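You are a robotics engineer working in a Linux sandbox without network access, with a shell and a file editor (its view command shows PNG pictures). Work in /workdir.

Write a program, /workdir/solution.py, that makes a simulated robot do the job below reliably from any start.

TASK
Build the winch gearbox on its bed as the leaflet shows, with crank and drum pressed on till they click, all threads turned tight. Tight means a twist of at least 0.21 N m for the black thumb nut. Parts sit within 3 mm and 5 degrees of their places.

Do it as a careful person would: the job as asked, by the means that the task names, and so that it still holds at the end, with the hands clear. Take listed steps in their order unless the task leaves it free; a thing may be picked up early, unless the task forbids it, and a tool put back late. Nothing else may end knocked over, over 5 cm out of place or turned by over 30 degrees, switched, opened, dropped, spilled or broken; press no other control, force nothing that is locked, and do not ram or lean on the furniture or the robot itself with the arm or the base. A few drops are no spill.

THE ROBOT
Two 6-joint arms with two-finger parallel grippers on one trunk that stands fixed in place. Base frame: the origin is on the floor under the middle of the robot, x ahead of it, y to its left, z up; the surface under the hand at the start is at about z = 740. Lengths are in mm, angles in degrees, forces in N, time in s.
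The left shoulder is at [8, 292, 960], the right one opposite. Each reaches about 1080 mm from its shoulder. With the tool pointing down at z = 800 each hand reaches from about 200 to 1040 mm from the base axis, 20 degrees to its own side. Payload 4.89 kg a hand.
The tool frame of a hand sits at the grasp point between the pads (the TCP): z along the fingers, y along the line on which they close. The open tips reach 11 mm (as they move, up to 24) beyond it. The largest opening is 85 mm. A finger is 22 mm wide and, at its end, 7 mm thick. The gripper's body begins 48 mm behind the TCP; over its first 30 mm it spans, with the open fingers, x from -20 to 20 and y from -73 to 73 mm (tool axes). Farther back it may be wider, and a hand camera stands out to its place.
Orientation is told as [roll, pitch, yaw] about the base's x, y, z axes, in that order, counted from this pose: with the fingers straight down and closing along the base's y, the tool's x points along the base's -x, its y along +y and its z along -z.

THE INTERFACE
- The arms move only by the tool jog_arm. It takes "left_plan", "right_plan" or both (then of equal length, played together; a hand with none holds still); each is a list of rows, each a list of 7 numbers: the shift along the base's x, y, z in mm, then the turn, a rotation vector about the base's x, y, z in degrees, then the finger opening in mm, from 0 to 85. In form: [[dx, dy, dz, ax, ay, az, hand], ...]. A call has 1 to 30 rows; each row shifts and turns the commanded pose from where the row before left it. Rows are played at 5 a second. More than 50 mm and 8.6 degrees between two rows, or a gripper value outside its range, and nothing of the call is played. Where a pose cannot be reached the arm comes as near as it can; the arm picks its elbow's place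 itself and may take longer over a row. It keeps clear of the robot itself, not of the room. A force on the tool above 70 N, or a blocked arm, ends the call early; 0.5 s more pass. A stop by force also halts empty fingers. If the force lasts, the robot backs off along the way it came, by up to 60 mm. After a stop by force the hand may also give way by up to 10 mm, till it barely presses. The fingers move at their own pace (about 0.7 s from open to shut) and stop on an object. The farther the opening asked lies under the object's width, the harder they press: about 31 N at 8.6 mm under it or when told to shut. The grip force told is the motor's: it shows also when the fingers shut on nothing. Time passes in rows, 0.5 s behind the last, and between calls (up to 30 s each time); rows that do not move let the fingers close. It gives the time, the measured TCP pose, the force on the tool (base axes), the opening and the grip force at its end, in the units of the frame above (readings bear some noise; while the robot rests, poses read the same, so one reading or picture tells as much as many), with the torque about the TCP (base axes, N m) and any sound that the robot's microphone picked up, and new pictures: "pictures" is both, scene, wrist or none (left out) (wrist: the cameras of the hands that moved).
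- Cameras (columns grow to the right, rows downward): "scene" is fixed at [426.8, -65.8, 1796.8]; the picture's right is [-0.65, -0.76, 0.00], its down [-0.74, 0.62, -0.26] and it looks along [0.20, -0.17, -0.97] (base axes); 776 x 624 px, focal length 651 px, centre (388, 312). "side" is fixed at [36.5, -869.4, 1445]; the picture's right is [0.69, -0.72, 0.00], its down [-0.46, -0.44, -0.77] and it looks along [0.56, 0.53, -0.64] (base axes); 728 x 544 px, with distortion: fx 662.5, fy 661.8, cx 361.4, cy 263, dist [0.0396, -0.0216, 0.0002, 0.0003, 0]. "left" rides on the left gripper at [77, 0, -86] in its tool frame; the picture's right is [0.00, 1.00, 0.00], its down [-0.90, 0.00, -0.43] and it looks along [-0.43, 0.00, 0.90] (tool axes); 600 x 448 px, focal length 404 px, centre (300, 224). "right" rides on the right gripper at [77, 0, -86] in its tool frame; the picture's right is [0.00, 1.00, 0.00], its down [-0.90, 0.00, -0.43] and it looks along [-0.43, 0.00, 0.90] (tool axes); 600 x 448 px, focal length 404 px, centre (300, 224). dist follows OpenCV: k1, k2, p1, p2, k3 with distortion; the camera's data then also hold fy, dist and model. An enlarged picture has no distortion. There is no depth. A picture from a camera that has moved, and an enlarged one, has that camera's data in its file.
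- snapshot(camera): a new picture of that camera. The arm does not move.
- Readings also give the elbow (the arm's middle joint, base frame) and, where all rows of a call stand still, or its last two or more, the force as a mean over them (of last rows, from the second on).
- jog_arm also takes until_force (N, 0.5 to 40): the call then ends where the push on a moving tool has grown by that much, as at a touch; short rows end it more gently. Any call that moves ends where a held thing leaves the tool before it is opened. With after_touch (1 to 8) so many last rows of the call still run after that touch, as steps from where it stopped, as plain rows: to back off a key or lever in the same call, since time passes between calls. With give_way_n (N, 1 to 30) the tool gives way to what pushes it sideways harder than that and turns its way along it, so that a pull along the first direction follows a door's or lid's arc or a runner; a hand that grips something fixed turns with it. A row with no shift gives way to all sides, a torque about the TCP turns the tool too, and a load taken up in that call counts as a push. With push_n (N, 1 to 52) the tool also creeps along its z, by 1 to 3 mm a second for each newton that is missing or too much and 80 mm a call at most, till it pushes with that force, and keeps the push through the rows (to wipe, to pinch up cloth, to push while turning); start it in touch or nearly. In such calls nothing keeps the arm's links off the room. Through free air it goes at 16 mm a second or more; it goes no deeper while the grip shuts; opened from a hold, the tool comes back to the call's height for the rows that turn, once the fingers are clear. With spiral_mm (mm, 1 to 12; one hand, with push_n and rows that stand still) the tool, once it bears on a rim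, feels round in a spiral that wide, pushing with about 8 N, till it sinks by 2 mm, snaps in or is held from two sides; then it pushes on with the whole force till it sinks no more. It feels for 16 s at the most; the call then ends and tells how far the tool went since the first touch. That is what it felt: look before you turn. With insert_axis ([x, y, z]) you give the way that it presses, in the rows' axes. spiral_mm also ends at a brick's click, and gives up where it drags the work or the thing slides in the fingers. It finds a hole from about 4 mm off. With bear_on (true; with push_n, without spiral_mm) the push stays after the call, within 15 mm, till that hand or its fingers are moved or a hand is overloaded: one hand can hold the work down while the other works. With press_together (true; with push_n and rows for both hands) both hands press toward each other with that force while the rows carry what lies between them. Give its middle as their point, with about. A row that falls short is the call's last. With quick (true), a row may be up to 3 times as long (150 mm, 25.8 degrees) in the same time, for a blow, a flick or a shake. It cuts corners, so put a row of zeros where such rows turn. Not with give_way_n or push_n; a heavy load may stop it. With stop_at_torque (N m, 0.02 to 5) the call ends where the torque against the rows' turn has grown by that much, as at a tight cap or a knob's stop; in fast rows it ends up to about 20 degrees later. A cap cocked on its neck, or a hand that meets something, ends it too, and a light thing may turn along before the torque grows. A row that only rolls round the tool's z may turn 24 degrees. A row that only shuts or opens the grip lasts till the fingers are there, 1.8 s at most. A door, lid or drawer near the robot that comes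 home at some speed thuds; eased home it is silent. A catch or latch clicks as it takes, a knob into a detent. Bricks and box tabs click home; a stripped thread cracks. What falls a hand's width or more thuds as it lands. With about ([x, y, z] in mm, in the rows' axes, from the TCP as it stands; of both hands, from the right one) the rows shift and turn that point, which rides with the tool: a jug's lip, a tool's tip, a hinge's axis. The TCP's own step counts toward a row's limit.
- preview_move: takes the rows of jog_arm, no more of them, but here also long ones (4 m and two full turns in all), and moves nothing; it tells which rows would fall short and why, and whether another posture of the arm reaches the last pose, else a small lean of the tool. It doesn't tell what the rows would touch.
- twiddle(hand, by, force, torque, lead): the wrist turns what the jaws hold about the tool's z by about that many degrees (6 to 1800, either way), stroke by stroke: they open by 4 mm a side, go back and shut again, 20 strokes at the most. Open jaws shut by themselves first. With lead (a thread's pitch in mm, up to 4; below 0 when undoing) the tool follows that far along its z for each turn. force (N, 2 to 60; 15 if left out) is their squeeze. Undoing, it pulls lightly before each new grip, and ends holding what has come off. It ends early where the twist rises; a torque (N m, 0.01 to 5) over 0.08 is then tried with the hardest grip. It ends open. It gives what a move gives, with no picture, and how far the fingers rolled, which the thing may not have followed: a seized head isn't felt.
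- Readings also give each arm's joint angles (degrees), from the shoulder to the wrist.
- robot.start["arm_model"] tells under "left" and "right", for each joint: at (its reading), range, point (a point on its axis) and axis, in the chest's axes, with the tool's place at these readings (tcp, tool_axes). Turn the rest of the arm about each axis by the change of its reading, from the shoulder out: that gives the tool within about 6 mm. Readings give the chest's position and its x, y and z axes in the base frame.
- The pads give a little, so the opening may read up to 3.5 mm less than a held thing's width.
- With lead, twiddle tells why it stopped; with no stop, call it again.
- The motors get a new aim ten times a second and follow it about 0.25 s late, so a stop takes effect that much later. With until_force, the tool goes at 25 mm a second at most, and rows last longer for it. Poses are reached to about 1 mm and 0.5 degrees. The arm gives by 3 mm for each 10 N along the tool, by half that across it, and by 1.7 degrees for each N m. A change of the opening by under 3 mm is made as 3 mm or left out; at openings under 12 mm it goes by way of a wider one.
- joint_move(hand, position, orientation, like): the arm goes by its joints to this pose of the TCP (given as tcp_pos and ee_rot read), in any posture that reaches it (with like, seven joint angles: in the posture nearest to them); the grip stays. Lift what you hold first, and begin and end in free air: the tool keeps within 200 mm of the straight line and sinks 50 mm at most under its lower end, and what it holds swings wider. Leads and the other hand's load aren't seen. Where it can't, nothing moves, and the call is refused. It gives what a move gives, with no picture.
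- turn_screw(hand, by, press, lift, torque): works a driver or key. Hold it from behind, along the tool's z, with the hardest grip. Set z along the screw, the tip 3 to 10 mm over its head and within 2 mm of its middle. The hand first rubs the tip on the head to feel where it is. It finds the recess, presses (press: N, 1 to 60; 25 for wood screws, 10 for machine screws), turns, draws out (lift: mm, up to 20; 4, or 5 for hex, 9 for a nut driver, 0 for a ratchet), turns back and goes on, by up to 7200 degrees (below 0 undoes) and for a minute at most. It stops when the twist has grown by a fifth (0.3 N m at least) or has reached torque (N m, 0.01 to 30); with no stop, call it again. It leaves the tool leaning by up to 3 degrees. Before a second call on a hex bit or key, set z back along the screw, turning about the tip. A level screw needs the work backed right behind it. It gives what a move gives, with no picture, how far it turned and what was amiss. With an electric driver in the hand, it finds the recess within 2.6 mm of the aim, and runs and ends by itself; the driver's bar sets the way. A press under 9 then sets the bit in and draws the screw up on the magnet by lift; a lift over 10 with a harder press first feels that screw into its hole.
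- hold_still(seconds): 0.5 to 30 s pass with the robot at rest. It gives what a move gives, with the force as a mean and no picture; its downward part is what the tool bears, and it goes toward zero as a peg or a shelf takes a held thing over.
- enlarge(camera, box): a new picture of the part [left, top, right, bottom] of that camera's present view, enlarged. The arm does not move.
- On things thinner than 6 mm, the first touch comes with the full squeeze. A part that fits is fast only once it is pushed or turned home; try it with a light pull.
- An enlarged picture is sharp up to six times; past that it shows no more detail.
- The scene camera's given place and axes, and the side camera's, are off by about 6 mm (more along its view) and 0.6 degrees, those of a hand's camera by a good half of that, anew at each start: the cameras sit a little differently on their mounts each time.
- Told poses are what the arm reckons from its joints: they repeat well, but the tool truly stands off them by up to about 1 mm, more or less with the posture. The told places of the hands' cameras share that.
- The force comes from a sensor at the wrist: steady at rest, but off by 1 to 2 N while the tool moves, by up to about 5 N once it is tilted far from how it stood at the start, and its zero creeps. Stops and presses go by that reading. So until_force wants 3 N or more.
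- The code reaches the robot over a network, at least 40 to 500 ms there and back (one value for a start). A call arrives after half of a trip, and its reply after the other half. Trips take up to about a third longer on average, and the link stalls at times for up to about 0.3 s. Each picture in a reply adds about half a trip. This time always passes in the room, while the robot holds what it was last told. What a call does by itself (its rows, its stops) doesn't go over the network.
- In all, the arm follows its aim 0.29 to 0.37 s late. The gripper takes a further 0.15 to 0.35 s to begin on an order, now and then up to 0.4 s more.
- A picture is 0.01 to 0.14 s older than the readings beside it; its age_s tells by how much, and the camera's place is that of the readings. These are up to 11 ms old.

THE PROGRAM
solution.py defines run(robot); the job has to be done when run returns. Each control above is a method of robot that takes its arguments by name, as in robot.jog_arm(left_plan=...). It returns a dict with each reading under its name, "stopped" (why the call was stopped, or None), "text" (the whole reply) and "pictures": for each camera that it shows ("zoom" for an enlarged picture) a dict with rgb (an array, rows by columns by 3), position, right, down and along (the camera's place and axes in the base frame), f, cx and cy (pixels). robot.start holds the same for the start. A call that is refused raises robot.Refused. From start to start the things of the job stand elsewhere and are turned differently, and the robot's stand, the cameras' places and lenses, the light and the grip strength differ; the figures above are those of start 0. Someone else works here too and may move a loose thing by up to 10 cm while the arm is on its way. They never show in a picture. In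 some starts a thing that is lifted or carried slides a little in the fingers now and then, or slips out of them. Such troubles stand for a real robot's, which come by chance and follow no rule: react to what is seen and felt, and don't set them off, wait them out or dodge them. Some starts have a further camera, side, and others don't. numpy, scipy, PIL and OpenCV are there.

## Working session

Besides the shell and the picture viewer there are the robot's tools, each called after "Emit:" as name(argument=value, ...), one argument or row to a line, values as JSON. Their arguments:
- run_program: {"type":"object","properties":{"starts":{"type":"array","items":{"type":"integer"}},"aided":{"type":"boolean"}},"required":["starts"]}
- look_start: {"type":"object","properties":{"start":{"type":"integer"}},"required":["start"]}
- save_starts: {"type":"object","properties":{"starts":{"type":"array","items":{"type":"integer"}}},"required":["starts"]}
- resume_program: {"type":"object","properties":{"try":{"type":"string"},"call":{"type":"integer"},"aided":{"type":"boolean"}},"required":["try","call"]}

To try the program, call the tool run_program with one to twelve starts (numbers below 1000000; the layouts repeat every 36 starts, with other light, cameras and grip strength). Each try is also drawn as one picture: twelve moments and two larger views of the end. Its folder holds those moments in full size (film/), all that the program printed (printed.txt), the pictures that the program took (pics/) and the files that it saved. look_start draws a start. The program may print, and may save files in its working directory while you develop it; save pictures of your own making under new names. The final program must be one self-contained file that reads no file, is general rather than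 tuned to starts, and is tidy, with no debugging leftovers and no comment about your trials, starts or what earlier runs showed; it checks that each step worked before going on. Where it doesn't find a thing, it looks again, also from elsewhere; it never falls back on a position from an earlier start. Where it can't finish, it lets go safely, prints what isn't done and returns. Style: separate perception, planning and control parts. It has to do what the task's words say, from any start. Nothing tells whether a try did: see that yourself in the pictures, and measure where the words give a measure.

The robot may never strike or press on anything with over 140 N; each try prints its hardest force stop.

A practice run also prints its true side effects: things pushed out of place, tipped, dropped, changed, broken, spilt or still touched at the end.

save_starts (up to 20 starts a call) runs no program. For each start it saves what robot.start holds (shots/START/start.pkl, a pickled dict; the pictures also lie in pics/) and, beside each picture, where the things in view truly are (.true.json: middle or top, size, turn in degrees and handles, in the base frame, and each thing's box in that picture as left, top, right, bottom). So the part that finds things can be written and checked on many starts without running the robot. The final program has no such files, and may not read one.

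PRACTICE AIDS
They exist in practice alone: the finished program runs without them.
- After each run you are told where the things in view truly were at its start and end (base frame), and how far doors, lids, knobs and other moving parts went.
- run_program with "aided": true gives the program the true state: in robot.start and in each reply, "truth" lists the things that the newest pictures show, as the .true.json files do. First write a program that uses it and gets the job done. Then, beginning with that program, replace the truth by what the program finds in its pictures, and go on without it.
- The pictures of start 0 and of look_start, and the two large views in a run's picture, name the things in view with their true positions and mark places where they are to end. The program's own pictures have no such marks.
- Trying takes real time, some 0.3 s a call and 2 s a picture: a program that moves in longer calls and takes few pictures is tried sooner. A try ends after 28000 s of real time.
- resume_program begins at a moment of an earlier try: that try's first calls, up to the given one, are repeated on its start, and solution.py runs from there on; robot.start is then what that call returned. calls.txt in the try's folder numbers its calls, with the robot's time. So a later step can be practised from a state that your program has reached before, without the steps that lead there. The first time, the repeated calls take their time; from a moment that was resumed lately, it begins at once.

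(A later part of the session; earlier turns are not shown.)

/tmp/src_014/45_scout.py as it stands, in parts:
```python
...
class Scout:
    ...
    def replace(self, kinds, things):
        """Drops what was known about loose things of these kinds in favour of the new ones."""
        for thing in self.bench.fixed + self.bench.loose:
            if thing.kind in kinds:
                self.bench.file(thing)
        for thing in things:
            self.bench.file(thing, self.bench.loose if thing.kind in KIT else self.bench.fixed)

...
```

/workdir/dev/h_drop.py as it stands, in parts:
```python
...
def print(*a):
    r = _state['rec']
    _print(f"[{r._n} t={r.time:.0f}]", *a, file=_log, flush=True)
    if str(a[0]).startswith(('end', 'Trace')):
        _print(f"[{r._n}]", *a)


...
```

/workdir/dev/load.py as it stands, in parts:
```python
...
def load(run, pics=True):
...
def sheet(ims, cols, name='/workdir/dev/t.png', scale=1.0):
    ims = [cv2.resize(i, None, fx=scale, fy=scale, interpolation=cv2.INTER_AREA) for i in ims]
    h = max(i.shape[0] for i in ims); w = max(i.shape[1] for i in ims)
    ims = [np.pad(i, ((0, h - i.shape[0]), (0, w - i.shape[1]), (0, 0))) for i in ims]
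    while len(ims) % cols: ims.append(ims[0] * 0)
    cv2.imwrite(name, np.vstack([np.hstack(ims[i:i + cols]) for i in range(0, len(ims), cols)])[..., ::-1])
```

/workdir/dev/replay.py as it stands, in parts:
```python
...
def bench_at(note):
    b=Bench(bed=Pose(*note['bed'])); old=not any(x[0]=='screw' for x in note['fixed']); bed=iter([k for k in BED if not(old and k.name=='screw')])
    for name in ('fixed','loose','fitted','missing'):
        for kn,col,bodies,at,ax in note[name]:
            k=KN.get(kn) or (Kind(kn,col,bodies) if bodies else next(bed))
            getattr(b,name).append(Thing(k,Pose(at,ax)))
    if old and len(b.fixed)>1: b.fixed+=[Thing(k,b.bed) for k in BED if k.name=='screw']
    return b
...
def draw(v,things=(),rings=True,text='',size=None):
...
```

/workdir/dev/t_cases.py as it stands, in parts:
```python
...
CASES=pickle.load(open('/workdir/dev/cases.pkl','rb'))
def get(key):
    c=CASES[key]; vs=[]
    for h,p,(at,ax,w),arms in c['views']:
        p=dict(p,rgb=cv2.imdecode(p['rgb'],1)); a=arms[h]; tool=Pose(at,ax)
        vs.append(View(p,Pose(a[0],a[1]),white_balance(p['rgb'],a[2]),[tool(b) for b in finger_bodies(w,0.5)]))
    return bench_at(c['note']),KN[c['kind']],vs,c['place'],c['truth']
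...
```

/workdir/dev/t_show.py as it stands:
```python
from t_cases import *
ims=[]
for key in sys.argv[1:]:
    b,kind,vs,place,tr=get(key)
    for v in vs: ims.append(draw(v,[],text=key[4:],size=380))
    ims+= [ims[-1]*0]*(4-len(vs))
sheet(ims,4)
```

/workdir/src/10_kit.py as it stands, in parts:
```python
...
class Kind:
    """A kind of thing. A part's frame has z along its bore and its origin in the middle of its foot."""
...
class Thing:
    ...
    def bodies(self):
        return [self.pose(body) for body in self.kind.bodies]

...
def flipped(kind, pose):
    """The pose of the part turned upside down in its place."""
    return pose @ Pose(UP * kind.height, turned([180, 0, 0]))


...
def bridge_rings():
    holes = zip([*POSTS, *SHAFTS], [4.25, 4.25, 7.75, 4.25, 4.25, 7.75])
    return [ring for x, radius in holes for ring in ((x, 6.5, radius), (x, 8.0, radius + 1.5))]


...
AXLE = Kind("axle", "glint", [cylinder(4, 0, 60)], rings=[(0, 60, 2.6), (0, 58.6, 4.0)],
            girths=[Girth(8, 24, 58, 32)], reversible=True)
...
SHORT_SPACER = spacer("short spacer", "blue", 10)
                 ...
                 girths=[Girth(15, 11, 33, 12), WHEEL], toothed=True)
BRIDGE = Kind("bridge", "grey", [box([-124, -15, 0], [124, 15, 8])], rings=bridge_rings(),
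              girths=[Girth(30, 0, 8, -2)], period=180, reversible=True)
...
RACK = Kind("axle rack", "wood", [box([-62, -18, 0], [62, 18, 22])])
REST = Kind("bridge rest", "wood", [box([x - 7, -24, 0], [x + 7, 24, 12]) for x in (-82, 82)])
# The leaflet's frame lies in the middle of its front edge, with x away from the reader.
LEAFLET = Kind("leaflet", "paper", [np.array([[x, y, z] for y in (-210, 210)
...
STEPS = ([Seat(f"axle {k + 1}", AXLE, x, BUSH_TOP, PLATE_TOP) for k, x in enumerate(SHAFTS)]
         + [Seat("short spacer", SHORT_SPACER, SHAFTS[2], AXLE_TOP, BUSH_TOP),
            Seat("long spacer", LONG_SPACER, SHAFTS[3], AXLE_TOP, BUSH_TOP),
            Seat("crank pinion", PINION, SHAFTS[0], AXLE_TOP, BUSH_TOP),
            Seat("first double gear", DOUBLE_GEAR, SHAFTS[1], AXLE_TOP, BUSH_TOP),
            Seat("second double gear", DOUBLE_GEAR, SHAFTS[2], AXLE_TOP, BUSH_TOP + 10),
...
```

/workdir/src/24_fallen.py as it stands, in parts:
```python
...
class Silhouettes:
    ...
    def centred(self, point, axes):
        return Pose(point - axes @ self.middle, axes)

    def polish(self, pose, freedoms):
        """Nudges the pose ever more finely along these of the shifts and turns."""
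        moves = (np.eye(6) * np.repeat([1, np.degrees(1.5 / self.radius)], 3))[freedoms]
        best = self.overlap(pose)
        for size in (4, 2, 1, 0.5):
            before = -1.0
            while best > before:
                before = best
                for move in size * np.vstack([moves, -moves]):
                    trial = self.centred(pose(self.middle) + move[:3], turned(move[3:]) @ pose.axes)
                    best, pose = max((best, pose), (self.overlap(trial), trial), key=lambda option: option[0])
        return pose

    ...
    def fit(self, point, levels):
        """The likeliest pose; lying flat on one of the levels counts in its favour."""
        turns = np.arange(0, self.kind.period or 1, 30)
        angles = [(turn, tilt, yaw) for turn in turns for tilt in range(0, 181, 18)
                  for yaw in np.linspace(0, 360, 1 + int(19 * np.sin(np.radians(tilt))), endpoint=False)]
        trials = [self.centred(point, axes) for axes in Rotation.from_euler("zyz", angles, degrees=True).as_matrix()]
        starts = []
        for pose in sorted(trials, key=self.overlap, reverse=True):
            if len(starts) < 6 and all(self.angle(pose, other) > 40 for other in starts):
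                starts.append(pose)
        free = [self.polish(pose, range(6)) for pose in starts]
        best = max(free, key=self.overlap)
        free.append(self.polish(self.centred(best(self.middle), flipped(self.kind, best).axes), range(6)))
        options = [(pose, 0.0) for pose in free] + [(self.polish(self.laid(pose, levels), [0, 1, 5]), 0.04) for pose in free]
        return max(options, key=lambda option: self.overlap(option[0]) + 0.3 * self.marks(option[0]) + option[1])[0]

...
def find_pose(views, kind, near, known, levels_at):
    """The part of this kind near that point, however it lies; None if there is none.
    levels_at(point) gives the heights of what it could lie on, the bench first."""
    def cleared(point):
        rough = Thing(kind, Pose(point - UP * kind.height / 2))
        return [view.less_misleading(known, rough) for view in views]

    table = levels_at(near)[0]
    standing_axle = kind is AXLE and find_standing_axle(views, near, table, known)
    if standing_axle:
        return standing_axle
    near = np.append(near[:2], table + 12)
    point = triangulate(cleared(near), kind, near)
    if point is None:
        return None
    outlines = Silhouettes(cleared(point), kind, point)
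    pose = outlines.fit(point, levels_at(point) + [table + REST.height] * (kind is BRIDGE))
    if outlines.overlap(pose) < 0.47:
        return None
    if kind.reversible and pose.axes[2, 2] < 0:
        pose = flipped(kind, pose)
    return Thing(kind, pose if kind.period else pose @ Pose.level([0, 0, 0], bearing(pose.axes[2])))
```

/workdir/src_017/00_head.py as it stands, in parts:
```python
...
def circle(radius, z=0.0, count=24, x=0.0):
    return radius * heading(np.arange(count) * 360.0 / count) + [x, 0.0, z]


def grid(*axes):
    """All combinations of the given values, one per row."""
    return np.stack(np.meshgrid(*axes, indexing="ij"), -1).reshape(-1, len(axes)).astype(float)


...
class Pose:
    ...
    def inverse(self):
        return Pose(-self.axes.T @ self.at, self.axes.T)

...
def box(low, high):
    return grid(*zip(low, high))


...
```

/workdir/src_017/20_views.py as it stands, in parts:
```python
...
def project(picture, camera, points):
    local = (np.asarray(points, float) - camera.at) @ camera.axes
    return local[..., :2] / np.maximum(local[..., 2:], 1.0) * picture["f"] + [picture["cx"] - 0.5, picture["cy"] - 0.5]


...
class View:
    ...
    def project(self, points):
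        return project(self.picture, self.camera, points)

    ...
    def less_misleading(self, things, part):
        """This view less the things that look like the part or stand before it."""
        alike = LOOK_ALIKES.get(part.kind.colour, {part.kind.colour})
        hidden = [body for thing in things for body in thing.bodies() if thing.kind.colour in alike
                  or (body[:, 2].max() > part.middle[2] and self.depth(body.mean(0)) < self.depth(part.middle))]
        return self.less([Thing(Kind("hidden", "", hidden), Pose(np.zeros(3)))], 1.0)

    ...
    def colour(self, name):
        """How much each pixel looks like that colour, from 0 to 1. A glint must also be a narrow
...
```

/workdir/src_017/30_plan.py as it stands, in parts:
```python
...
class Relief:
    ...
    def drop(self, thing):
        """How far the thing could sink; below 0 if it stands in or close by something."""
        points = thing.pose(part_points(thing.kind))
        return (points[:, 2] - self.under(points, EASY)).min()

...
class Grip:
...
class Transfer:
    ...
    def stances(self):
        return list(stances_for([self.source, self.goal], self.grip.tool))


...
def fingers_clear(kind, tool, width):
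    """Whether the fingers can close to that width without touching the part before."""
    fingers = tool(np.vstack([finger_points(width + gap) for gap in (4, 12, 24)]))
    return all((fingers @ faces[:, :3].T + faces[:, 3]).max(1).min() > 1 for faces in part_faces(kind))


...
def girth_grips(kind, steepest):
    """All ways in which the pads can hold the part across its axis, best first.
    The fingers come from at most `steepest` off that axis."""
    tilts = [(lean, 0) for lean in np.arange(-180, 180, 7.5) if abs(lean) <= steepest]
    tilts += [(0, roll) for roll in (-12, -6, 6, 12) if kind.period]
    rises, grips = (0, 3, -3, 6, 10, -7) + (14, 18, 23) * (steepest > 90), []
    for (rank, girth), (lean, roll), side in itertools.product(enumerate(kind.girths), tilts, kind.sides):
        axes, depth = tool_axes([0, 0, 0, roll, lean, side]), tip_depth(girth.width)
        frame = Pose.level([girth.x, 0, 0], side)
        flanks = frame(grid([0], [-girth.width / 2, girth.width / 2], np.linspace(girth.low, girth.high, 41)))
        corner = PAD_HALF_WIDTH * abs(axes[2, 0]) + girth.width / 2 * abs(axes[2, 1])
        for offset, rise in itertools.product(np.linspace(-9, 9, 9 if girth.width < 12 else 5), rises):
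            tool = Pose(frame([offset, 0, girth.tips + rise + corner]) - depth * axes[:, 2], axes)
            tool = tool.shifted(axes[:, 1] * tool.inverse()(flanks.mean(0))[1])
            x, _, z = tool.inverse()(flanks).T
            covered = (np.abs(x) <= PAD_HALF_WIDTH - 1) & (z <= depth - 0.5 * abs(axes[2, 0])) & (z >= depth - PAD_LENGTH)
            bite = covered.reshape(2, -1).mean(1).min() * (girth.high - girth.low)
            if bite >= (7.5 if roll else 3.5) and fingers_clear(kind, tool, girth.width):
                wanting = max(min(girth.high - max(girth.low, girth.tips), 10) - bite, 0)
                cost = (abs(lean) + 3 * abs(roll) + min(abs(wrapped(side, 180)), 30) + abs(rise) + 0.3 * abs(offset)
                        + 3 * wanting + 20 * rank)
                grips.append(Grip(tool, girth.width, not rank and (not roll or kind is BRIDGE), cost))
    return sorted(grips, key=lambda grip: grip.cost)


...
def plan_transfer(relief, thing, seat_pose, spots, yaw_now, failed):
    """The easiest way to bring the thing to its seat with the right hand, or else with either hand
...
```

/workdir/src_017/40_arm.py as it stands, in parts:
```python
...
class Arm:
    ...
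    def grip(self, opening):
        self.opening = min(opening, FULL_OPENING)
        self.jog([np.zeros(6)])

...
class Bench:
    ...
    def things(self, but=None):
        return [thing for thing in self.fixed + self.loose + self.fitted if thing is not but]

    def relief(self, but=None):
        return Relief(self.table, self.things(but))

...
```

```bash
cd /workdir && python3 dev/show.py 017_start31 165 245 "hand crank" | grep -E "\[\(|pick|let_go|place" | cut -c1-200 | head -50; python3 dev/show.py 017_start27 20 150 "short spacer" | grep -E "\[\(" | cut -c1-200; cd dev; python3 - <<'E'
from replay import *
R=load('017_start27',False); b=bench_at(R[147][4]); print([(t.kind.name,t.middle) for t in b.loose+b.missing if t.kind in (AXLE,SHORT_SPACER)])
E
```

```text
165 >height_on_pin>view>look [([627.0, -310.0, 750.0], 80.0, 90)]
166 r pick>send>travel>jog_arm 11r[-56 298 -23 10 8 -19]30  -> 743.1 14.2 875.2 | -0 0 -60 w 30.1 F -0 0 -0  
167 pick>look [([627.0, -310.0, 750.0], 80.0, 90)]
168 r pick>jog_arm 5r[0 -0 -34 -0 -0 0]30  -> 743.7 14.6 841.4 | 0 -0 -60 w 30.1 F 1 0 1  
169 r pick>feel>jog_arm 13r[-0 -1 -40 0 0 -0]30 until_=8.0 -> 744.0 14.1 800.8 | 0 0 -60 w 30.1 F -0 -1 -0  
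170 r pick>grip>jog_arm 1r[0 0 0 0 0 0]0  -> 744.0 14.1 800.9 | 0 0 -60 w 7.9 F -0 -0 -0  
172 r let_go>grip>jog_arm 1r[0 0 0 0 0 0]18  -> 683.7 -93.2 814.0 | 0 0 -60 w 18.0 F 0 1 -1  
174 find><genexpr>>view>look [([627.0, -310.0, 750.0], 80.0, 90)]
176 find><genexpr>>view>look [([627.0, -310.0, 750.0], 80.0, 90)]
178 mine><genexpr>>view>look [([627.0, -310.0, 750.0], 80.0, 90)]
180 mine><genexpr>>view>look [([627.0, -310.0, 750.0], 80.0, 90)]
182 mine><genexpr>>view>look [([627.0, -310.0, 750.0], 80.0, 90)]
184 mine><genexpr>>view>look [([627.0, -310.0, 750.0], 80.0, 90)]
185 r pick>send>travel>jog_arm 22r[-42 29 -39 23 21 142]30  -> 588.2 -42.1 837.6 | -0 26 23 w 30.1 F 0 0 0  
186 r pick>send>travel>jog_arm 22r[-36 25 -38 -28 3 121]30  -> 552.4 -16.2 799.1 | 0 60 144 w 30.1 F 1 -1 -2  
187 pick>look [([627.0, -310.0, 750.0], 80.0, 90)]
188 r pick>jog_arm 5r[24 -20 -16 0 0 0]30  -> 575.5 -36.0 783.6 | 0 60 144 w 30.1 F 1 -2 -1  
189 r pick>feel>jog_arm 13r[29 -20 -21 0 0 0]30 until_=8.0 -> 604.6 -56.6 762.4 | 0 60 144 w 30.1 F 1 -1 -2  
190 r pick>grip>jog_arm 1r[0 0 0 0 0 0]0  -> 604.6 -56.6 762.5 | 0 60 144 w 7.9 F 1 -1 -1  
194 r let_go>grip>jog_arm 1r[0 0 0 0 0 0]18  -> 766.2 -311.8 837.5 | -0 -30 90 w 18.0 F -0 1 0  
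196 find><genexpr>>view>look [([625.0, -311.0, 750.0], 75.0, 90)]
198 find><genexpr>>view>look [([625.0, -311.0, 750.0], 75.0, 90)]
200 mine><genexpr>>view>look [([625.0, -311.0, 750.0], 75.0, 90)]
202 mine><genexpr>>view>look [([625.0, -311.0, 750.0], 75.0, 90)]
204 mine><genexpr>>view>look [([625.0, -311.0, 750.0], 75.0, 90)]
206 mine><genexpr>>view>look [([625.0, -311.0, 750.0], 75.0, 90)]
209 mine><genexpr>>view>look [([625.0, -311.0, 750.0], 75.0, 90)]
211 mine><genexpr>>view>look [([625.0, -311.0, 750.0], 75.0, 90)]
213 mine><genexpr>>view>look [([625.0, -311.0, 750.0], 75.0, 90)]
215 mine><genexpr>>view>look [([625.0, -311.0, 750.0], 75.0, 90)]
218 mine><genexpr>>view>look [([625.0, -311.0, 750.0], 75.0, 90)]
220 mine><genexpr>>view>look [([625.0, -311.0, 750.0], 75.0, 90)]
222 mine><genexpr>>view>look [([625.0, -311.0, 750.0], 75.0, 90)]
224 mine><genexpr>>view>look [([625.0, -311.0, 750.0], 75.0, 90)]
225 r pick>send>travel>jog_arm 8r[-14 16 -11 11 -11 -30]30  -> 750.7 -368.4 881.4 | 0 0 -150 w 29.5 F 1 -0 0  
226 pick>look [([625.0, -311.0, 750.0], 75.0, 90)]
228 find><genexpr>>view>look [([625.0, -311.0, 750.0], 75.0, 90)]
230 find><genexpr>>view>look [([625.0, -311.0, 750.0], 75.0, 90)]
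232 mine><genexpr>>view>look [([625.0, -311.0, 750.0], 75.0, 90)]
234 mine><genexpr>>view>look [([625.0, -311.0, 750.0], 75.0, 90)]
236 mine><genexpr>>view>look [([625.0, -311.0, 750.0], 75.0, 90)]
238 mine><genexpr>>view>look [([625.0, -311.0, 750.0], 75.0, 90)]
241 mine><genexpr>>view>look [([625.0, -311.0, 750.0], 75.0, 90)]
243 mine><genexpr>>view>look [([625.0, -311.0, 750.0], 75.0, 90)]
245 mine><genexpr>>view>look [([625.0, -311.0, 750.0], 75.0, 90)]
20 explore>survey>view>look [([627.0, -283.0, 745.0], 52.0, 0)]
22 explore>survey>view>look [([627.0, -283.0, 745.0], 52.0, 0)]
24 explore>survey>view>look [([627.0, -283.0, 745.0], 52.0, 0)]
26 calibrate_hand>view>look [([627.0, -283.0, 745.0], 52.0, 0)]
28 calibrate_hand>view>look [([627.0, -283.0, 745.0], 52.0, 0)]
30 calibrate_hand>view>look [([627.0, -283.0, 745.0], 52.0, 0)]
32 calibrate_hand>view>look [([627.0, -283.0, 745.0], 52.0, 0)]
34 calibrate_hand>view>look [([627.0, -283.0, 745.0], 52.0, 0)]
36 calibrate_hand>view>look [([627.0, -283.0, 745.0], 52.0, 0)]
38 calibrate_hand>view>look [([627.0, -283.0, 745.0], 52.0, 0)]
41 calibrate_hand>view>look [([627.0, -283.0, 745.0], 52.0, 0)]
43 calibrate_hand>view>look [([627.0, -283.0, 745.0], 52.0, 0)]
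45 calibrate_hand>view>look [([627.0, -283.0, 745.0], 52.0, 0)]
47 calibrate_hand>view>look [([627.0, -283.0, 745.0], 52.0, 0)]
50 arts>note_rack>view>look [([627.0, -283.0, 745.0], 52.0, 0)]
52 arts>note_rack>view>look [([627.0, -283.0, 745.0], 52.0, 0)]
54 arts>note_rack>view>look [([627.0, -283.0, 745.0], 52.0, 0)]
56 arts>note_rack>view>look [([627.0, -283.0, 745.0], 52.0, 0)]
58 pick>look [([627.0, -283.0, 745.0], 52.0, 0)]
68 _seat>height_on_pin>look [([627.0, -283.0, 745.0], 52.0, 0)]
70 >height_on_pin>view>look [([627.0, -283.0, 745.0], 52.0, 0)]
72 pick>look [([627.0, -283.0, 745.0], 52.0, 0)]
80 find><genexpr>>view>look [([627.0, -283.0, 745.0], 52.0, 0)]
82 find><genexpr>>view>look [([627.0, -283.0, 745.0], 52.0, 0)]
84 mine><genexpr>>view>look [([627.0, -283.0, 745.0], 52.0, 0)]
86 mine><genexpr>>view>look [([627.0, -283.0, 745.0], 52.0, 0)]
88 mine><genexpr>>view>look [([627.0, -283.0, 745.0], 52.0, 0)]
90 mine><genexpr>>view>look [([627.0, -283.0, 745.0], 52.0, 0)]
92 pick>look [([627.0, -283.0, 745.0], 52.0, 0)]
101 _seat>height_on_pin>look [([627.0, -283.0, 745.0], 52.0, 0)]
103 >height_on_pin>view>look [([627.0, -283.0, 745.0], 52.0, 0)]
105 pick>look [([627.0, -283.0, 745.0], 52.0, 0)]
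113 find><genexpr>>view>look [([623.0, -290.0, 745.0], 50.0, 0)]
115 find><genexpr>>view>look [([623.0, -290.0, 745.0], 50.0, 0)]
117 mine><genexpr>>view>look [([623.0, -290.0, 745.0], 50.0, 0)]
119 mine><genexpr>>view>look [([623.0, -290.0, 745.0], 50.0, 0)]
121 mine><genexpr>>view>look [([623.0, -290.0, 745.0], 50.0, 0)]
123 mine><genexpr>>view>look [([623.0, -290.0, 745.0], 50.0, 0)]
125 pick>look [([623.0, -290.0, 745.0], 50.0, 0)]
127 find><genexpr>>view>look [([623.0, -290.0, 745.0], 50.0, 0)]
129 find><genexpr>>view>look [([623.0, -290.0, 745.0], 50.0, 0)]
131 mine><genexpr>>view>look [([623.0, -290.0, 745.0], 50.0, 0)]
133 mine><genexpr>>view>look [([623.0, -290.0, 745.0], 50.0, 0)]
135 mine><genexpr>>view>look [([623.0, -290.0, 745.0], 50.0, 0)]
137 mine><genexpr>>view>look [([623.0, -290.0, 745.0], 50.0, 0)]
140 mine><genexpr>>view>look [([623.0, -290.0, 745.0], 50.0, 0)]
142 mine><genexpr>>view>look [([623.0, -290.0, 745.0], 50.0, 0)]
144 mine><genexpr>>view>look [([623.0, -290.0, 745.0], 50.0, 0)]
146 mine><genexpr>>view>look [([623.0, -290.0, 745.0], 50.0, 0)]
148 pick>look [([623.0, -290.0, 745.0], 50.0, 0)]
[('short spacer', array([ 627.65, -283.78,  744.69])), ('axle', array([646.83,  34.83, 774.69])), ('axle', array([ 646.5 , -290.58,  743.65]))]
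```

```bash
cd /workdir && python3 dev/show.py 017_start31 70 166 "hand crank" | awk '/\[\(/{s=$0; sub(/^[0-9]+ [^ ]+ /,"",s); if(s!=p) print; p=s}' | cut -c1-200; python3 dev/show.py 017_start31 119 165 | grep -vE "view>send" | cut -c1-190
```

```text
70 >height_on_pin>view>look [([655.0, -324.0, 760.0], 96.0, 0)]
163 _seat>height_on_pin>look [([627.0, -310.0, 750.0], 80.0, 90)]
119 r pick>send>travel>jog_arm 8r[-32 196 -23 -12 -3 -5]30  -> 743.8 -15.4 876.8 | 0 -0 105 w 29.5 F 0 -0 0  
121 r pick>jog_arm 5r[1 -1 -36 -0 -0 -0]30  -> 744.3 -16.7 840.9 | 0 -0 105 w 29.5 F 0 -0 0  
122 r pick>feel>jog_arm 13r[0 0 -40 -0 -0 -0]30 until_=8.0 -> 744.9 -16.5 800.3 | 0 0 105 w 29.5 F 0 0 0  
123 r pick>grip>jog_arm 1r[0 0 0 0 0 0]0  -> 744.9 -16.5 800.4 | 0 0 105 w 7.9 F 0 0 0  
124 r ace>lower>travel>jog_arm 16r[-58 -127 13 0 0 0]0  -> 686.2 -143.3 813.4 | 0 0 105 w 7.9 F 1 0 -1  
125 r ace>lower>travel>jog_arm 11r[76 -120 22 0 0 0]20  -> 762.4 -263.4 835.5 | -0 0 105 w 19.6 F 1 0 -1  
126 r ace>lower>travel>jog_arm 1r[0 0 0 0 0 0]0  -> 762.3 -263.4 835.4 | -0 0 105 w 0.0 F 0 0 -1  
127 r let_go>grip>jog_arm 1r[0 0 0 0 0 0]18  -> 762.4 -263.4 835.4 | -0 0 105 w 18.0 F 1 0 -1  
149 r pick>send>travel>jog_arm 22r[25 -19 -25 -4 -4 148]30  -> 713.1 -352.1 852.3 | 0 -24 28 w 29.5 F 0 -1 -0  
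150 r pick>send>travel>jog_arm 21r[20 -16 -20 5 -0 118]30  -> 733.1 -367.8 832.6 | -0 -30 147 w 29.5 F -1 1 -0  
152 r pick>jog_arm 5r[-15 10 -31 -0 0 0]30  -> 717.7 -358.0 801.3 | -0 -30 147 w 29.5 F -1 1 0  
153 r pick>feel>jog_arm 13r[-17 11 -34 -0 0 0]30 until_=8.0 -> 701.0 -346.7 768.2 | 0 -30 146 w 29.5 F -1 1 1  
154 r pick>grip>jog_arm 1r[0 0 0 0 0 0]0  -> 701.0 -346.8 768.3 | 0 -30 146 w 7.9 F -0 1 1  
155 r ace>lower>travel>jog_arm 24r[24 40 35 -13 -8 -51]0  -> 725.6 -306.2 803.0 | 0 -15 96 w 7.9 F -0 0 -0  
156 r ace>lower>travel>jog_arm 24r[13 9 38 -19 15 -90]0  -> 738.7 -297.2 841.1 | 0 13 6 w 7.9 F 0 -0 0  
157 r ace>lower>travel>jog_arm 23r[13 8 -16 14 19 -86]0  -> 752.9 -288.0 825.2 | 0 38 -80 w 7.9 F -2 1 0  
158 r ace>lower>travel>jog_arm 23r[10 7 18 18 -8 -70]0  -> 763.6 -280.5 843.0 | -0 60 -150 w 7.9 F -1 0 -1  
159 r ace>lower>travel>jog_arm 4r[-2 -2 0 -0 -0 -0]0  -> 760.6 -282.5 842.7 | -0 60 -150 w 7.9 F 0 0 -1  
160 r place>lower>feel>jog_arm 12r[1 0 -36 -0 -0 -0]0 until_=8.0 -> 762.0 -282.3 811.0 | -0 60 -151 w 7.9 F -1 1 -0 row 12: touch; the commanded pose now lies on the row's line, as far a 
161 r ace>release>grip>jog_arm 1r[0 0 0 0 0 0]18  -> 762.0 -282.3 811.0 | -0 60 -151 w 17.6 F -1 -1 -1  
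162 r release>back_off>jog_arm 7r[-56 -32 38 0 0 0]18  -> 705.3 -314.6 847.8 | -0 60 -151 w 17.6 F -1 -0 -1  
```

```bash
cd /workdir/dev && python3 t_cases.py bridge; python3 t_show.py 017_start26:235 017_start29:434 017_start7:339 2>&1 | tail -3; python3 - <<'E'
from t_cases import *
print([ (k,c['place'].round(),c['truth'] and (c['truth']['centre'],c['truth']['tilt'],c['truth']['yaw'],c['truth']['foot_top_z'])) for k,c in CASES.items() if c['kind']=='bridge'])
E
```

```text
017_start26:249 bridge [15. 71. 10.] tilt 156 OFF [-3.  0.  3.] 41
017_start26:261 bridge [15. 71. 10.] tilt 156 OFF [-3.  1.  4.] 42
017_start29:448 bridge [ 4. 82. 10.] tilt 156 OFF [-2. -5.  2.] 41
017_start29:460 bridge [ 4. 82. 10.] tilt 156 OFF [-0.  4.  3.] 42
017_start7:353 bridge [-16.  57.  10.] tilt 26 OFF [-0. -2. -6.] 0
017_start7:365 bridge [-16.  57.  10.] tilt 26 OFF [-0. -1. -6.] 0
9 cases, 9 with truth, 6 bad; cpu [2.2 2.3]
    c=CASES[key]; vs=[]
      ~~~~~^^^^^
KeyError: '017_start26:235'
[('017_start22:416', array([ 709., -232.,  800.]), ([710.0, -242.0, 744.0], 180, -84.0, [740.0, 748.0])), ('017_start24:328', array([ 614., -226.,  800.]), ([616.0, -245.0, 744.0], 180, -88.0, [740.0, 748.0])), ('017_start26:249', array([ 800., -240.,  800.]), ([802.0, -264.0, 750.0], 156, -94.0, [740.0, 759.0])), ('017_start26:261', array([ 798., -275.,  800.]), ([802.0, -264.0, 750.0], 156, -94.0, [740.0, 759.0])), ('017_start28:424', array([ 755., -262.,  800.]), ([753.0, -255.0, 756.0], 0, -90.0, [752.0, 760.0])), ('017_start29:448', array([ 820., -227.,  800.]), ([815.0, -253.0, 750.0], 156, -101.0, [740.0, 759.0])), ('017_start29:460', array([ 812., -264.,  800.]), ([815.0, -253.0, 750.0], 156, -101.0, [740.0, 759.0])), ('017_start7:353', array([ 889., -238.,  800.]), ([890.0, -234.0,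 750.0], 26, -90.0, [740.0, 760.0])), ('017_start7:365', array([ 888., -234.,  800.]), ([890.0, -234.0, 750.0], 26, -90.0, [740.0, 760.0]))]
```

View /workdir/dev/t.png

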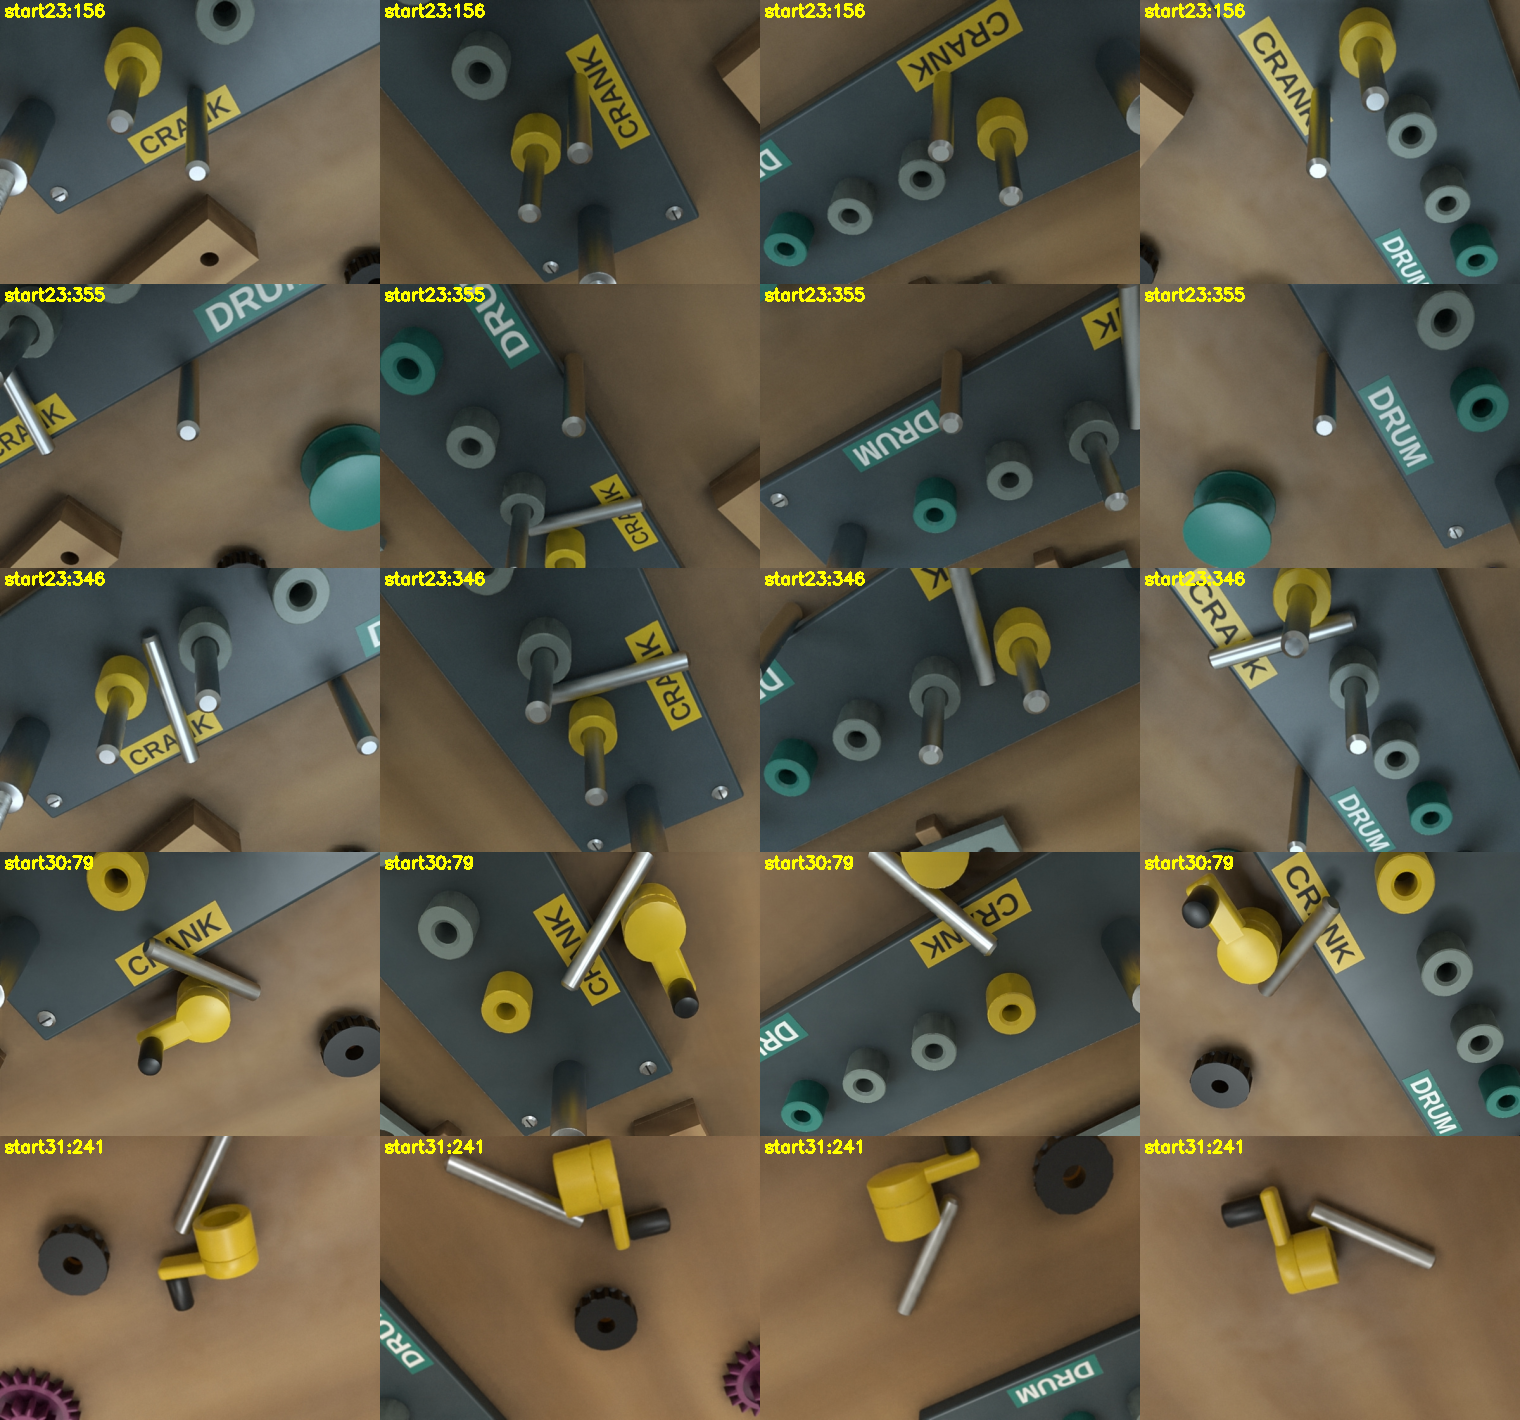

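```bash
cd /workdir/dev && cat > t_show2.py <<'E'
from t_cases import *
ims=[]
for key in sys.argv[1:]:
    b,kind,vs,place,tr=get(key); t=find_pose(vs,kind,place,b.things(),b.relief().levels)
    print(key,tr and (tr['centre'],tr['tilt']),t and (t.middle,round(t.tilt)))
    for v in vs: ims.append(draw(v,[(t,(255,0,0))] if t else [],rings=False,text=key[4:],size=380))
    ims+= [ims[-1]*0]*(4-len(vs))
    for v in vs:
        v2=v.less_misleading(b.things(),t or Thing(kind,Pose(np.append(place[:2],745))))
        ims.append(cv2.resize(np.uint8(np.dstack([v.colour(kind.colour)*255,v.colour(kind.colour)*v2.clear*255,(1-v2.clear)*120])),(380,284)))
    ims+= [ims[-1]*0]*(4-len(vs))
sheet(ims,4)
E
python3 t_show2.py 017_start26:249 017_start7:353
```

```text
017_start26:249 ([802.0, -264.0, 750.0], 156) (array([ 799.29, -263.55,  753.49]), 41)
017_start7:353 ([890.0, -234.0, 750.0], 26) (array([ 889.88, -235.96,  743.8 ]), 0)
```

View /workdir/dev/t.png

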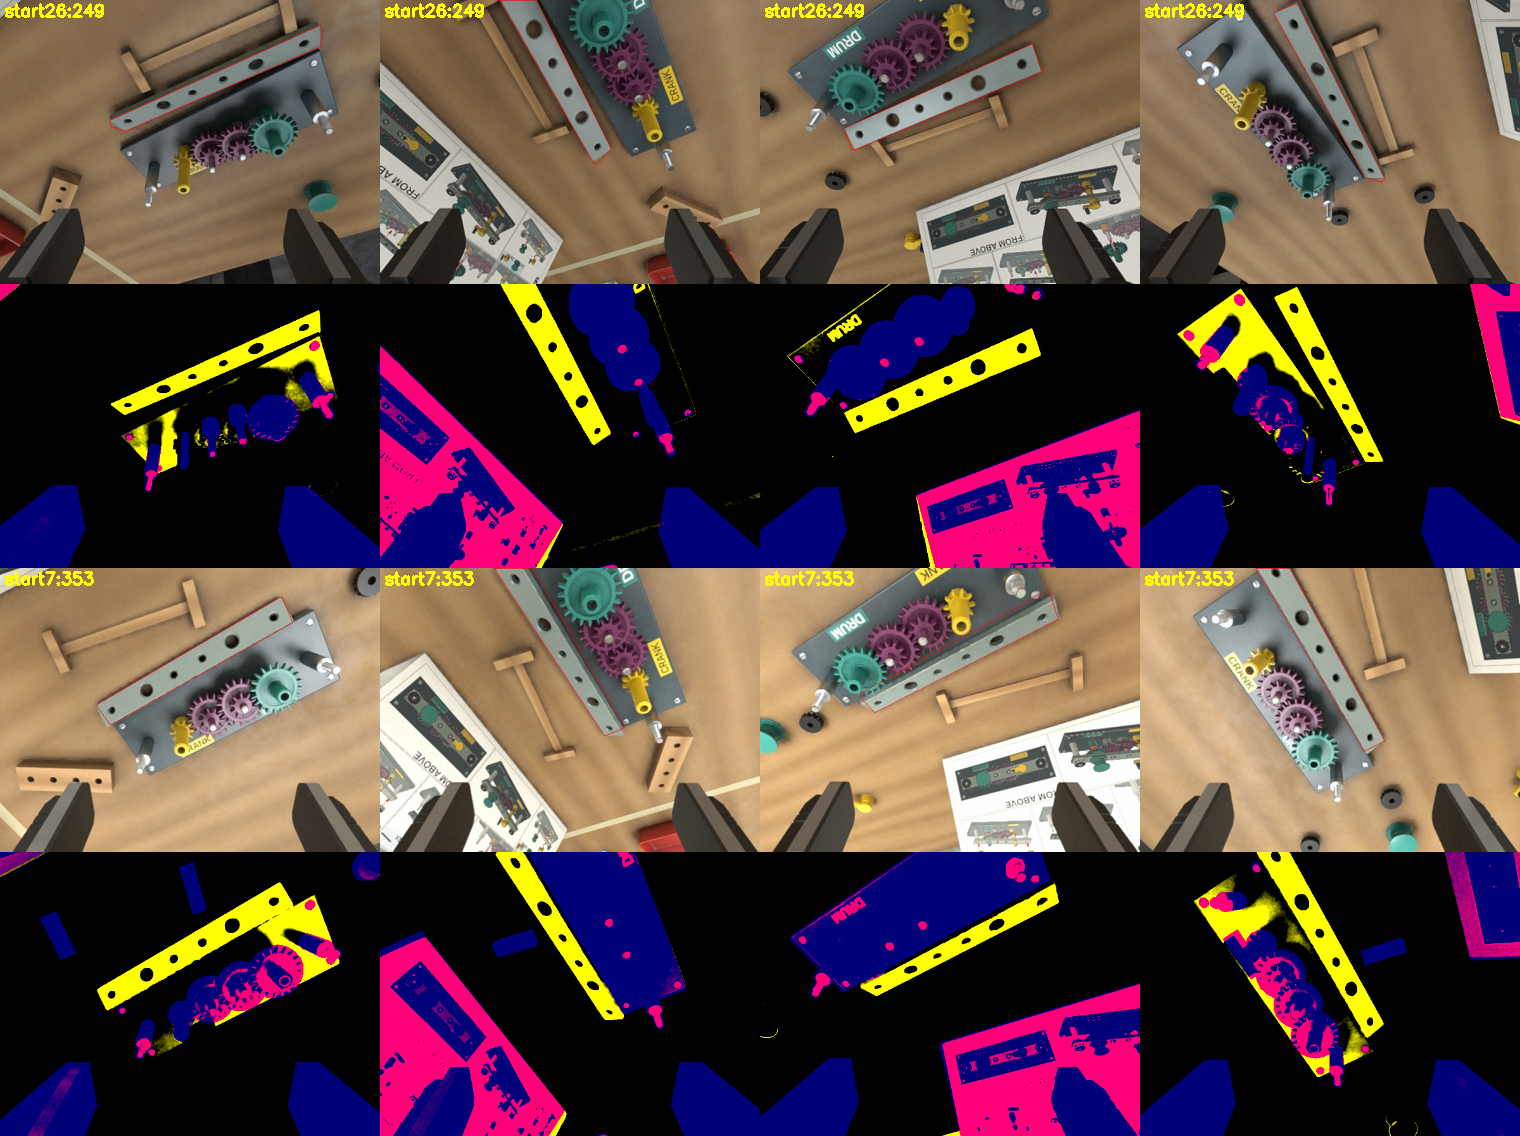

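```bash
cd /workdir && cat > dev/ed.py <<'E'
def sub(f,a,b):
    s=open('/workdir/src/'+f).read(); assert s.count(a)==1,(f,a,s.count(a)); open('/workdir/src/'+f,'w').write(s.replace(a,b))
E
cd dev && python3 - <<'E'
from ed import sub
sub('10_kit.py','''[box([-124, -15, 0], [124, 15, 8])], rings=bridge_rings(),''','''[box([-124, -15, 0], [124, 15, 8])], [box([-124, -15, 7], [124, 15, 8])], bridge_rings(),''')
sub('24_fallen.py','''        free = [self.polish(pose, range(6)) for pose in starts]
        best = max(free, key=self.overlap)
        free.append(self.polish(self.centred(best(self.middle), flipped(self.kind, best).axes), range(6)))
''','''        free = [self.polish(pose, range(6)) for pose in starts]
        free.append(self.polish(self.overturned(max(free, key=self.overlap)), range(6)))
        free = [self.overturned(pose) if self.kind.reversible and pose.axes[2, 2] < 0 else pose for pose in free]
''')
sub('24_fallen.py','''    def polish(self''','''    def overturned(self, pose):
        return self.centred(pose(self.middle), flipped(self.kind, pose).axes)

    def polish(self''')
sub('24_fallen.py','''    if kind.reversible and pose.axes[2, 2] < 0:
        pose = flipped(kind, pose)
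''','')
E
python3 t_cases.py bridge; python3 - <<'E'
from t_cases import *
b,kind,vs,place,tr=get('017_start7:353')
rest=[t for t in b.fixed if t.kind is REST][0]
ims=[]
for v in vs:
    k=Kind('r','',REST.bodies+[box([-75,-5,0],[75,5,6])])
    im=cv2.resize(v.picture['rgb'],None,fx=3,fy=3,interpolation=cv2.INTER_CUBIC)
    for body in Thing(k,rest.pose).bodies():
        for p in (v.project(body)+0.5)*3-0.5: cv2.circle(im,(int(p[0]),int(p[1])),2,(255,0,0),-1)
    c=((v.project(rest.pose.at)+0.5)*3).astype(int); im=np.pad(im,((400,400),(400,400),(0,0)))
    ims.append(im[c[1]+400-330:c[1]+400+330,c[0]+400-380:c[0]+400+380])
sheet(ims[::2],2)
E
```

```text
017_start7:353 bridge [-16.  57.  10.] tilt 26 OFF [-0. -1. -6.] 0
9 cases, 9 with truth, 1 bad; cpu [2.4 2.8]
```

View /workdir/dev/t.png

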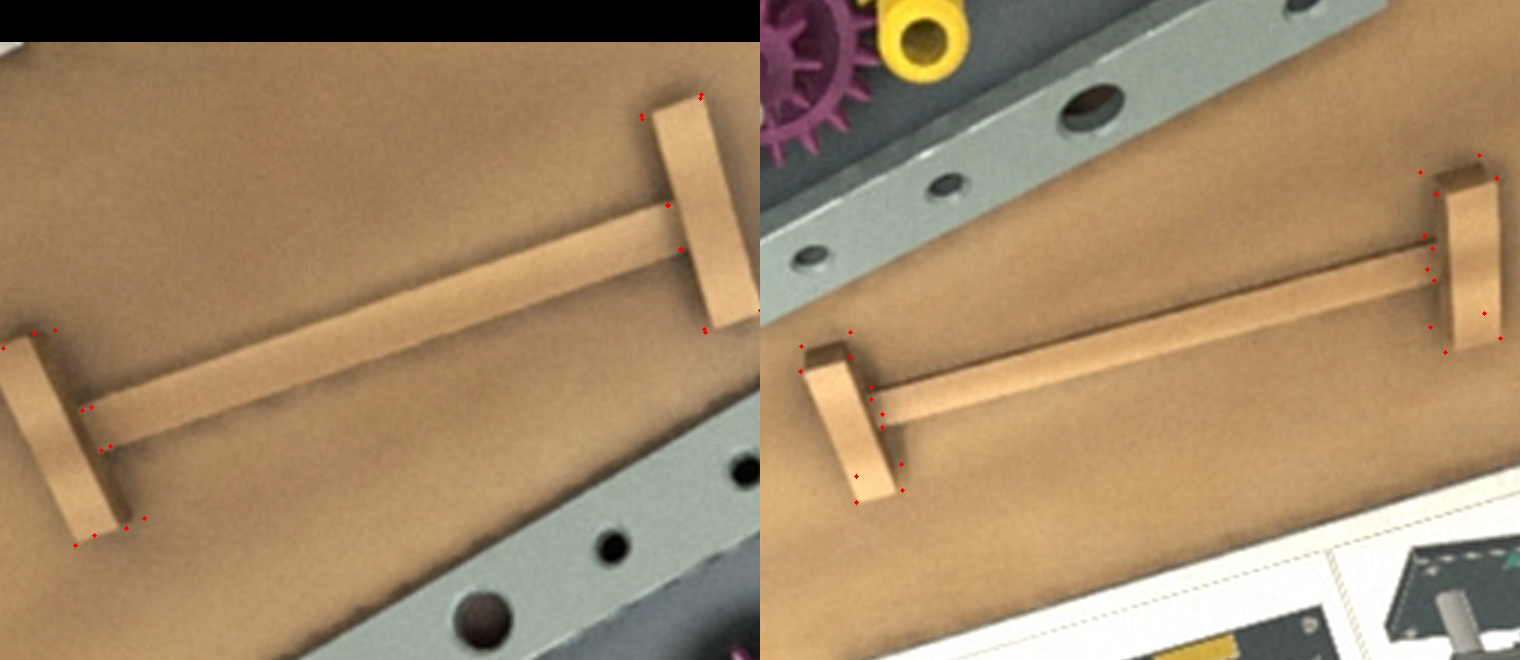

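```bash
cd /workdir/dev && python3 - <<'E'
from ed import sub
sub('10_kit.py','''REST = Kind("bridge rest", "wood", [box([x - 7, -24, 0], [x + 7, 24, 12]) for x in (-82, 82)])''',
'''REST = Kind("bridge rest", "wood",
            [box([x - 7, -24, 0], [x + 7, 24, 12]) for x in (-82, 82)] + [box([-78, -5, 0], [78, 5, 4])])''')
sub('30_plan.py','''    tilts += [(0, roll) for roll in (-12, -6, 6, 12) if kind.period]
    rises, grips = (0, 3, -3, 6, 10, -7) + (14, 18, 23) * (steepest > 90), []
''','''    tilts += [(0, roll) for roll in (-24, -18, -12, -6, 6, 12, 18, 24) if kind.period]
    rises, grips = (0, 3, -3, 4.5, 6, 10, -7) + (14, 18, 23) * (steepest > 90), []
''')
sub('30_plan.py','''            if bite >= (7.5 if roll else 3.5) and fingers_clear(kind, tool, girth.width):
''','''            if bite >= (2 if kind is BRIDGE else 3.5) and fingers_clear(kind, tool, girth.width):
''')
sub('30_plan.py','''                grips.append(Grip(tool, girth.width, not rank and (not roll or kind is BRIDGE), cost))
''','''                exact = kind is BRIDGE and abs(roll) <= 12 and bite >= 7.5 if roll else not rank and bite >= 3.5
                grips.append(Grip(tool, girth.width, exact, cost))
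''')
E
cat t_fallen.py; cat > t_cplan.py <<'E'
from t_cases import *
def one(key):
    b,kind,vs,place,tr=get(key); t=find_pose(vs,kind,place,b.things(),b.relief().levels)
    if not t or b.relief().drop(t)>15: return None
    seat=STEPS[len(STEPS)-CASES[key]['note']['to_do']]
    spots=grid(b.bed.at[0]+np.arange(-300,400,12),b.bed.at[1]+np.arange(-500,400,12),[b.table])
    t0=time.process_time(); T=plan_transfer(b.relief(),t,seat.pose(b.bed,seat.rest),spots,0,[]); dt=time.process_time()-t0
    head=f'{key} {kind.name} {b.bed.inverse()(t.middle).round()} {t.tilt:.0f} {dt:.1f}s'
    if not T: return head+' NO WAY'
    if '-v' in sys.argv or dt>8: return head+f' {T.hand} seats={T.seats} open={T.opening} cost={T.grip.cost:.0f} pick={T.stances()[0].round()} tilt={Thing(kind,T.goal).tilt:.0f}'
if __name__=='__main__':
    from multiprocessing import Pool
    args=[a for a in sys.argv[1:] if a!='-v']
    keys=[k for k,v in CASES.items() if not args or any(a in v['kind'] or a in k for a in args)]
    cv2.setNumThreads(1)
    for m in Pool(2).map(one,keys,1):
        if m: print(m)
E
python3 t_cplan.py -v bridge
```

```text
from t_plan import *
from multiprocessing import Pool
def lay(kind,axes):
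    c=np.vstack(kind.bodies); n=ConvexHull(c@axes.T).equations[:,:3]
    return Rotation.align_vectors(-UP,n[np.argmin(n[:,2])])[0].as_matrix()@axes
def make(seed):
    rng=np.random.default_rng(seed); s=int(rng.integers(36)); b=bench_of(s); k=int(rng.choice([0,1,2,3,4,5,6,7,8,9,11,12,13,14]))
    for seat in STEPS[:k]:
        t=min([t for t in b.loose if t.kind is seat.kind],key=lambda t:np.linalg.norm(t.middle-SHOULDERS['right'])); t.pose=seat.pose(b.bed,seat.home or seat.rest); b.file(t,b.fitted)
    seat=STEPS[k]; kind=seat.kind; t=[t for t in b.loose if t.kind is kind][0]; rel=b.relief(t); P=part_points(kind)
    tilt={AXLE:[90],PINION:[100],DOUBLE_GEAR:[180,90],DRUM_GEAR:[126,90],NUT:[90,180],DRUM:[90,180],CRANK:[90]}.get(kind,[90]); tilt=rng.choice(tilt)
    against=rng.random()<0.35
    for _ in range(300):
        yaw=rng.uniform(0,360)
        ax=turned(UP*yaw)@turned([0,tilt,0])@turned(UP*(rng.choice([78,-78]) if kind is CRANK else 0))
        p=Pose(np.zeros(3),ax); xy=b.bed([seat.x+rng.normal(0,60),rng.normal(0,80),0])
        if against:
            sg=rng.choice([-1,1]); ax=turned(UP*-yaw)@ax; ax=turned(UP*(b.bed.yaw+rng.choice([0,180])))@ax; p=Pose(np.zeros(3),ax)
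            loc=(p(P)-p(UP*kind.height/2))@b.bed.axes; low=loc[:,2]<loc[:,2].min()+10.5
            xy=b.bed([rng.uniform(-110,110),sg*(43.3+(-sg*loc[low,1]).max()),0])
        p=p.shifted(xy-p(UP*kind.height/2)*[1,1,0]-UP*p(P)[:,2].min())
        lev=740 if against else float(rel.under(xy,0))
        if lev>751: continue
        p=p.shifted(UP*(lev-740))
        if (p(P)[:,2]-rel.under(p(P),0)).min()>(-10 if against else -0.5) and rel.under(p(P),0).max()<=751: break
    else: return None
    t.pose=p
    return b,t,seat,s,tilt,against
def one(seed):
    m=make(seed)
    if not m: return None
    b,t,seat,s,tilt,against=m; kind=t.kind; P=part_points(kind); out=[]; tmax=0; head=f'{seed} L{s} {seat.title} t{tilt} {"wall" if against else ""} {b.bed.inverse()(t.middle).round()}'
    for n in range(6):
        t0=time.process_time(); tr=plan_transfer(b.relief(t),t,seat.pose(b.bed,seat.rest),b.spots,0,[]); tmax=max(tmax,time.process_time()-t0)
        if not tr: return False,head+f' {out} NOWAY',tmax
        if tr.seats: return True,head+f' {out}',tmax
        t.pose=tr.goal; out.append(f'{tr.hand[0]}{t.tilt:.0f}'+('E' if tr.grip.width==kind.height else ''))
        crit={SHORT_SPACER:58,LONG_SPACER:39,PINION:40,DOUBLE_GEAR:76,DRUM_GEAR:75,NUT:60,DRUM:56,CRANK:36,AXLE:5}[kind]
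        if t.tilt<crit: t.pose=Pose.level([*t.pose.at[:2],740],t.pose.yaw)
        elif t.tilt<85:
            p=Pose(t.pose.at,turned(UP*bearing(t.pose.axes[:,2]))@turned([0,90,0])); t.pose=p.shifted(UP*(740-p(P)[:,2].min()))
    return False,head+f' {out} LOOP',tmax
if __name__=='__main__':
    res=[r for r in Pool(2).map(one,range(int(sys.argv[1]),int(sys.argv[2])),1) if r]
    for ok,m,t in res:
        if not ok or len(sys.argv)>3 or t>40: print(m,f'{t:.0f}s')
    print(len(res),sum(r[0] for r in res),np.percentile([r[2] for r in res],[50,90,100]))
017_start22:416 bridge [-8. 78.  4.] 0 0.4s right seats=True open=40 cost=7 pick=[ 710. -246.  764.   -0.   -0.  -83.] tilt=0
017_start24:328 bridge [-5. 84.  4.] 0 0.4s right seats=True open=52 cost=20 pick=[ 616. -236.  768.   -0.    0.  -88.] tilt=0
017_start26:249 bridge [14. 70. 10.] 26 3.2s NO WAY
017_start26:261 bridge [14. 70. 10.] 27 3.2s NO WAY
017_start28:424 bridge [  6. 120.  16.] 0 0.1s right seats=True open=52 cost=1 pick=[ 753. -251.  773.    0.    0.   90.] tilt=0
017_start29:448 bridge [ 3. 83. 10.] 26 1.7s right seats=False open=40 cost=73 pick=[ 815. -243.  769.    8.    0. -101.] tilt=26
017_start29:460 bridge [ 2. 83. 11.] 27 1.8s right seats=False open=52 cost=93 pick=[ 817. -242.  767.   -3.   -0.   79.] tilt=27
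017_start7:353 bridge [-15.  57.   4.] 0 2.4s NO WAY
017_start7:365 bridge [-17.  58.  10.] 28 1.8s NO WAY
```

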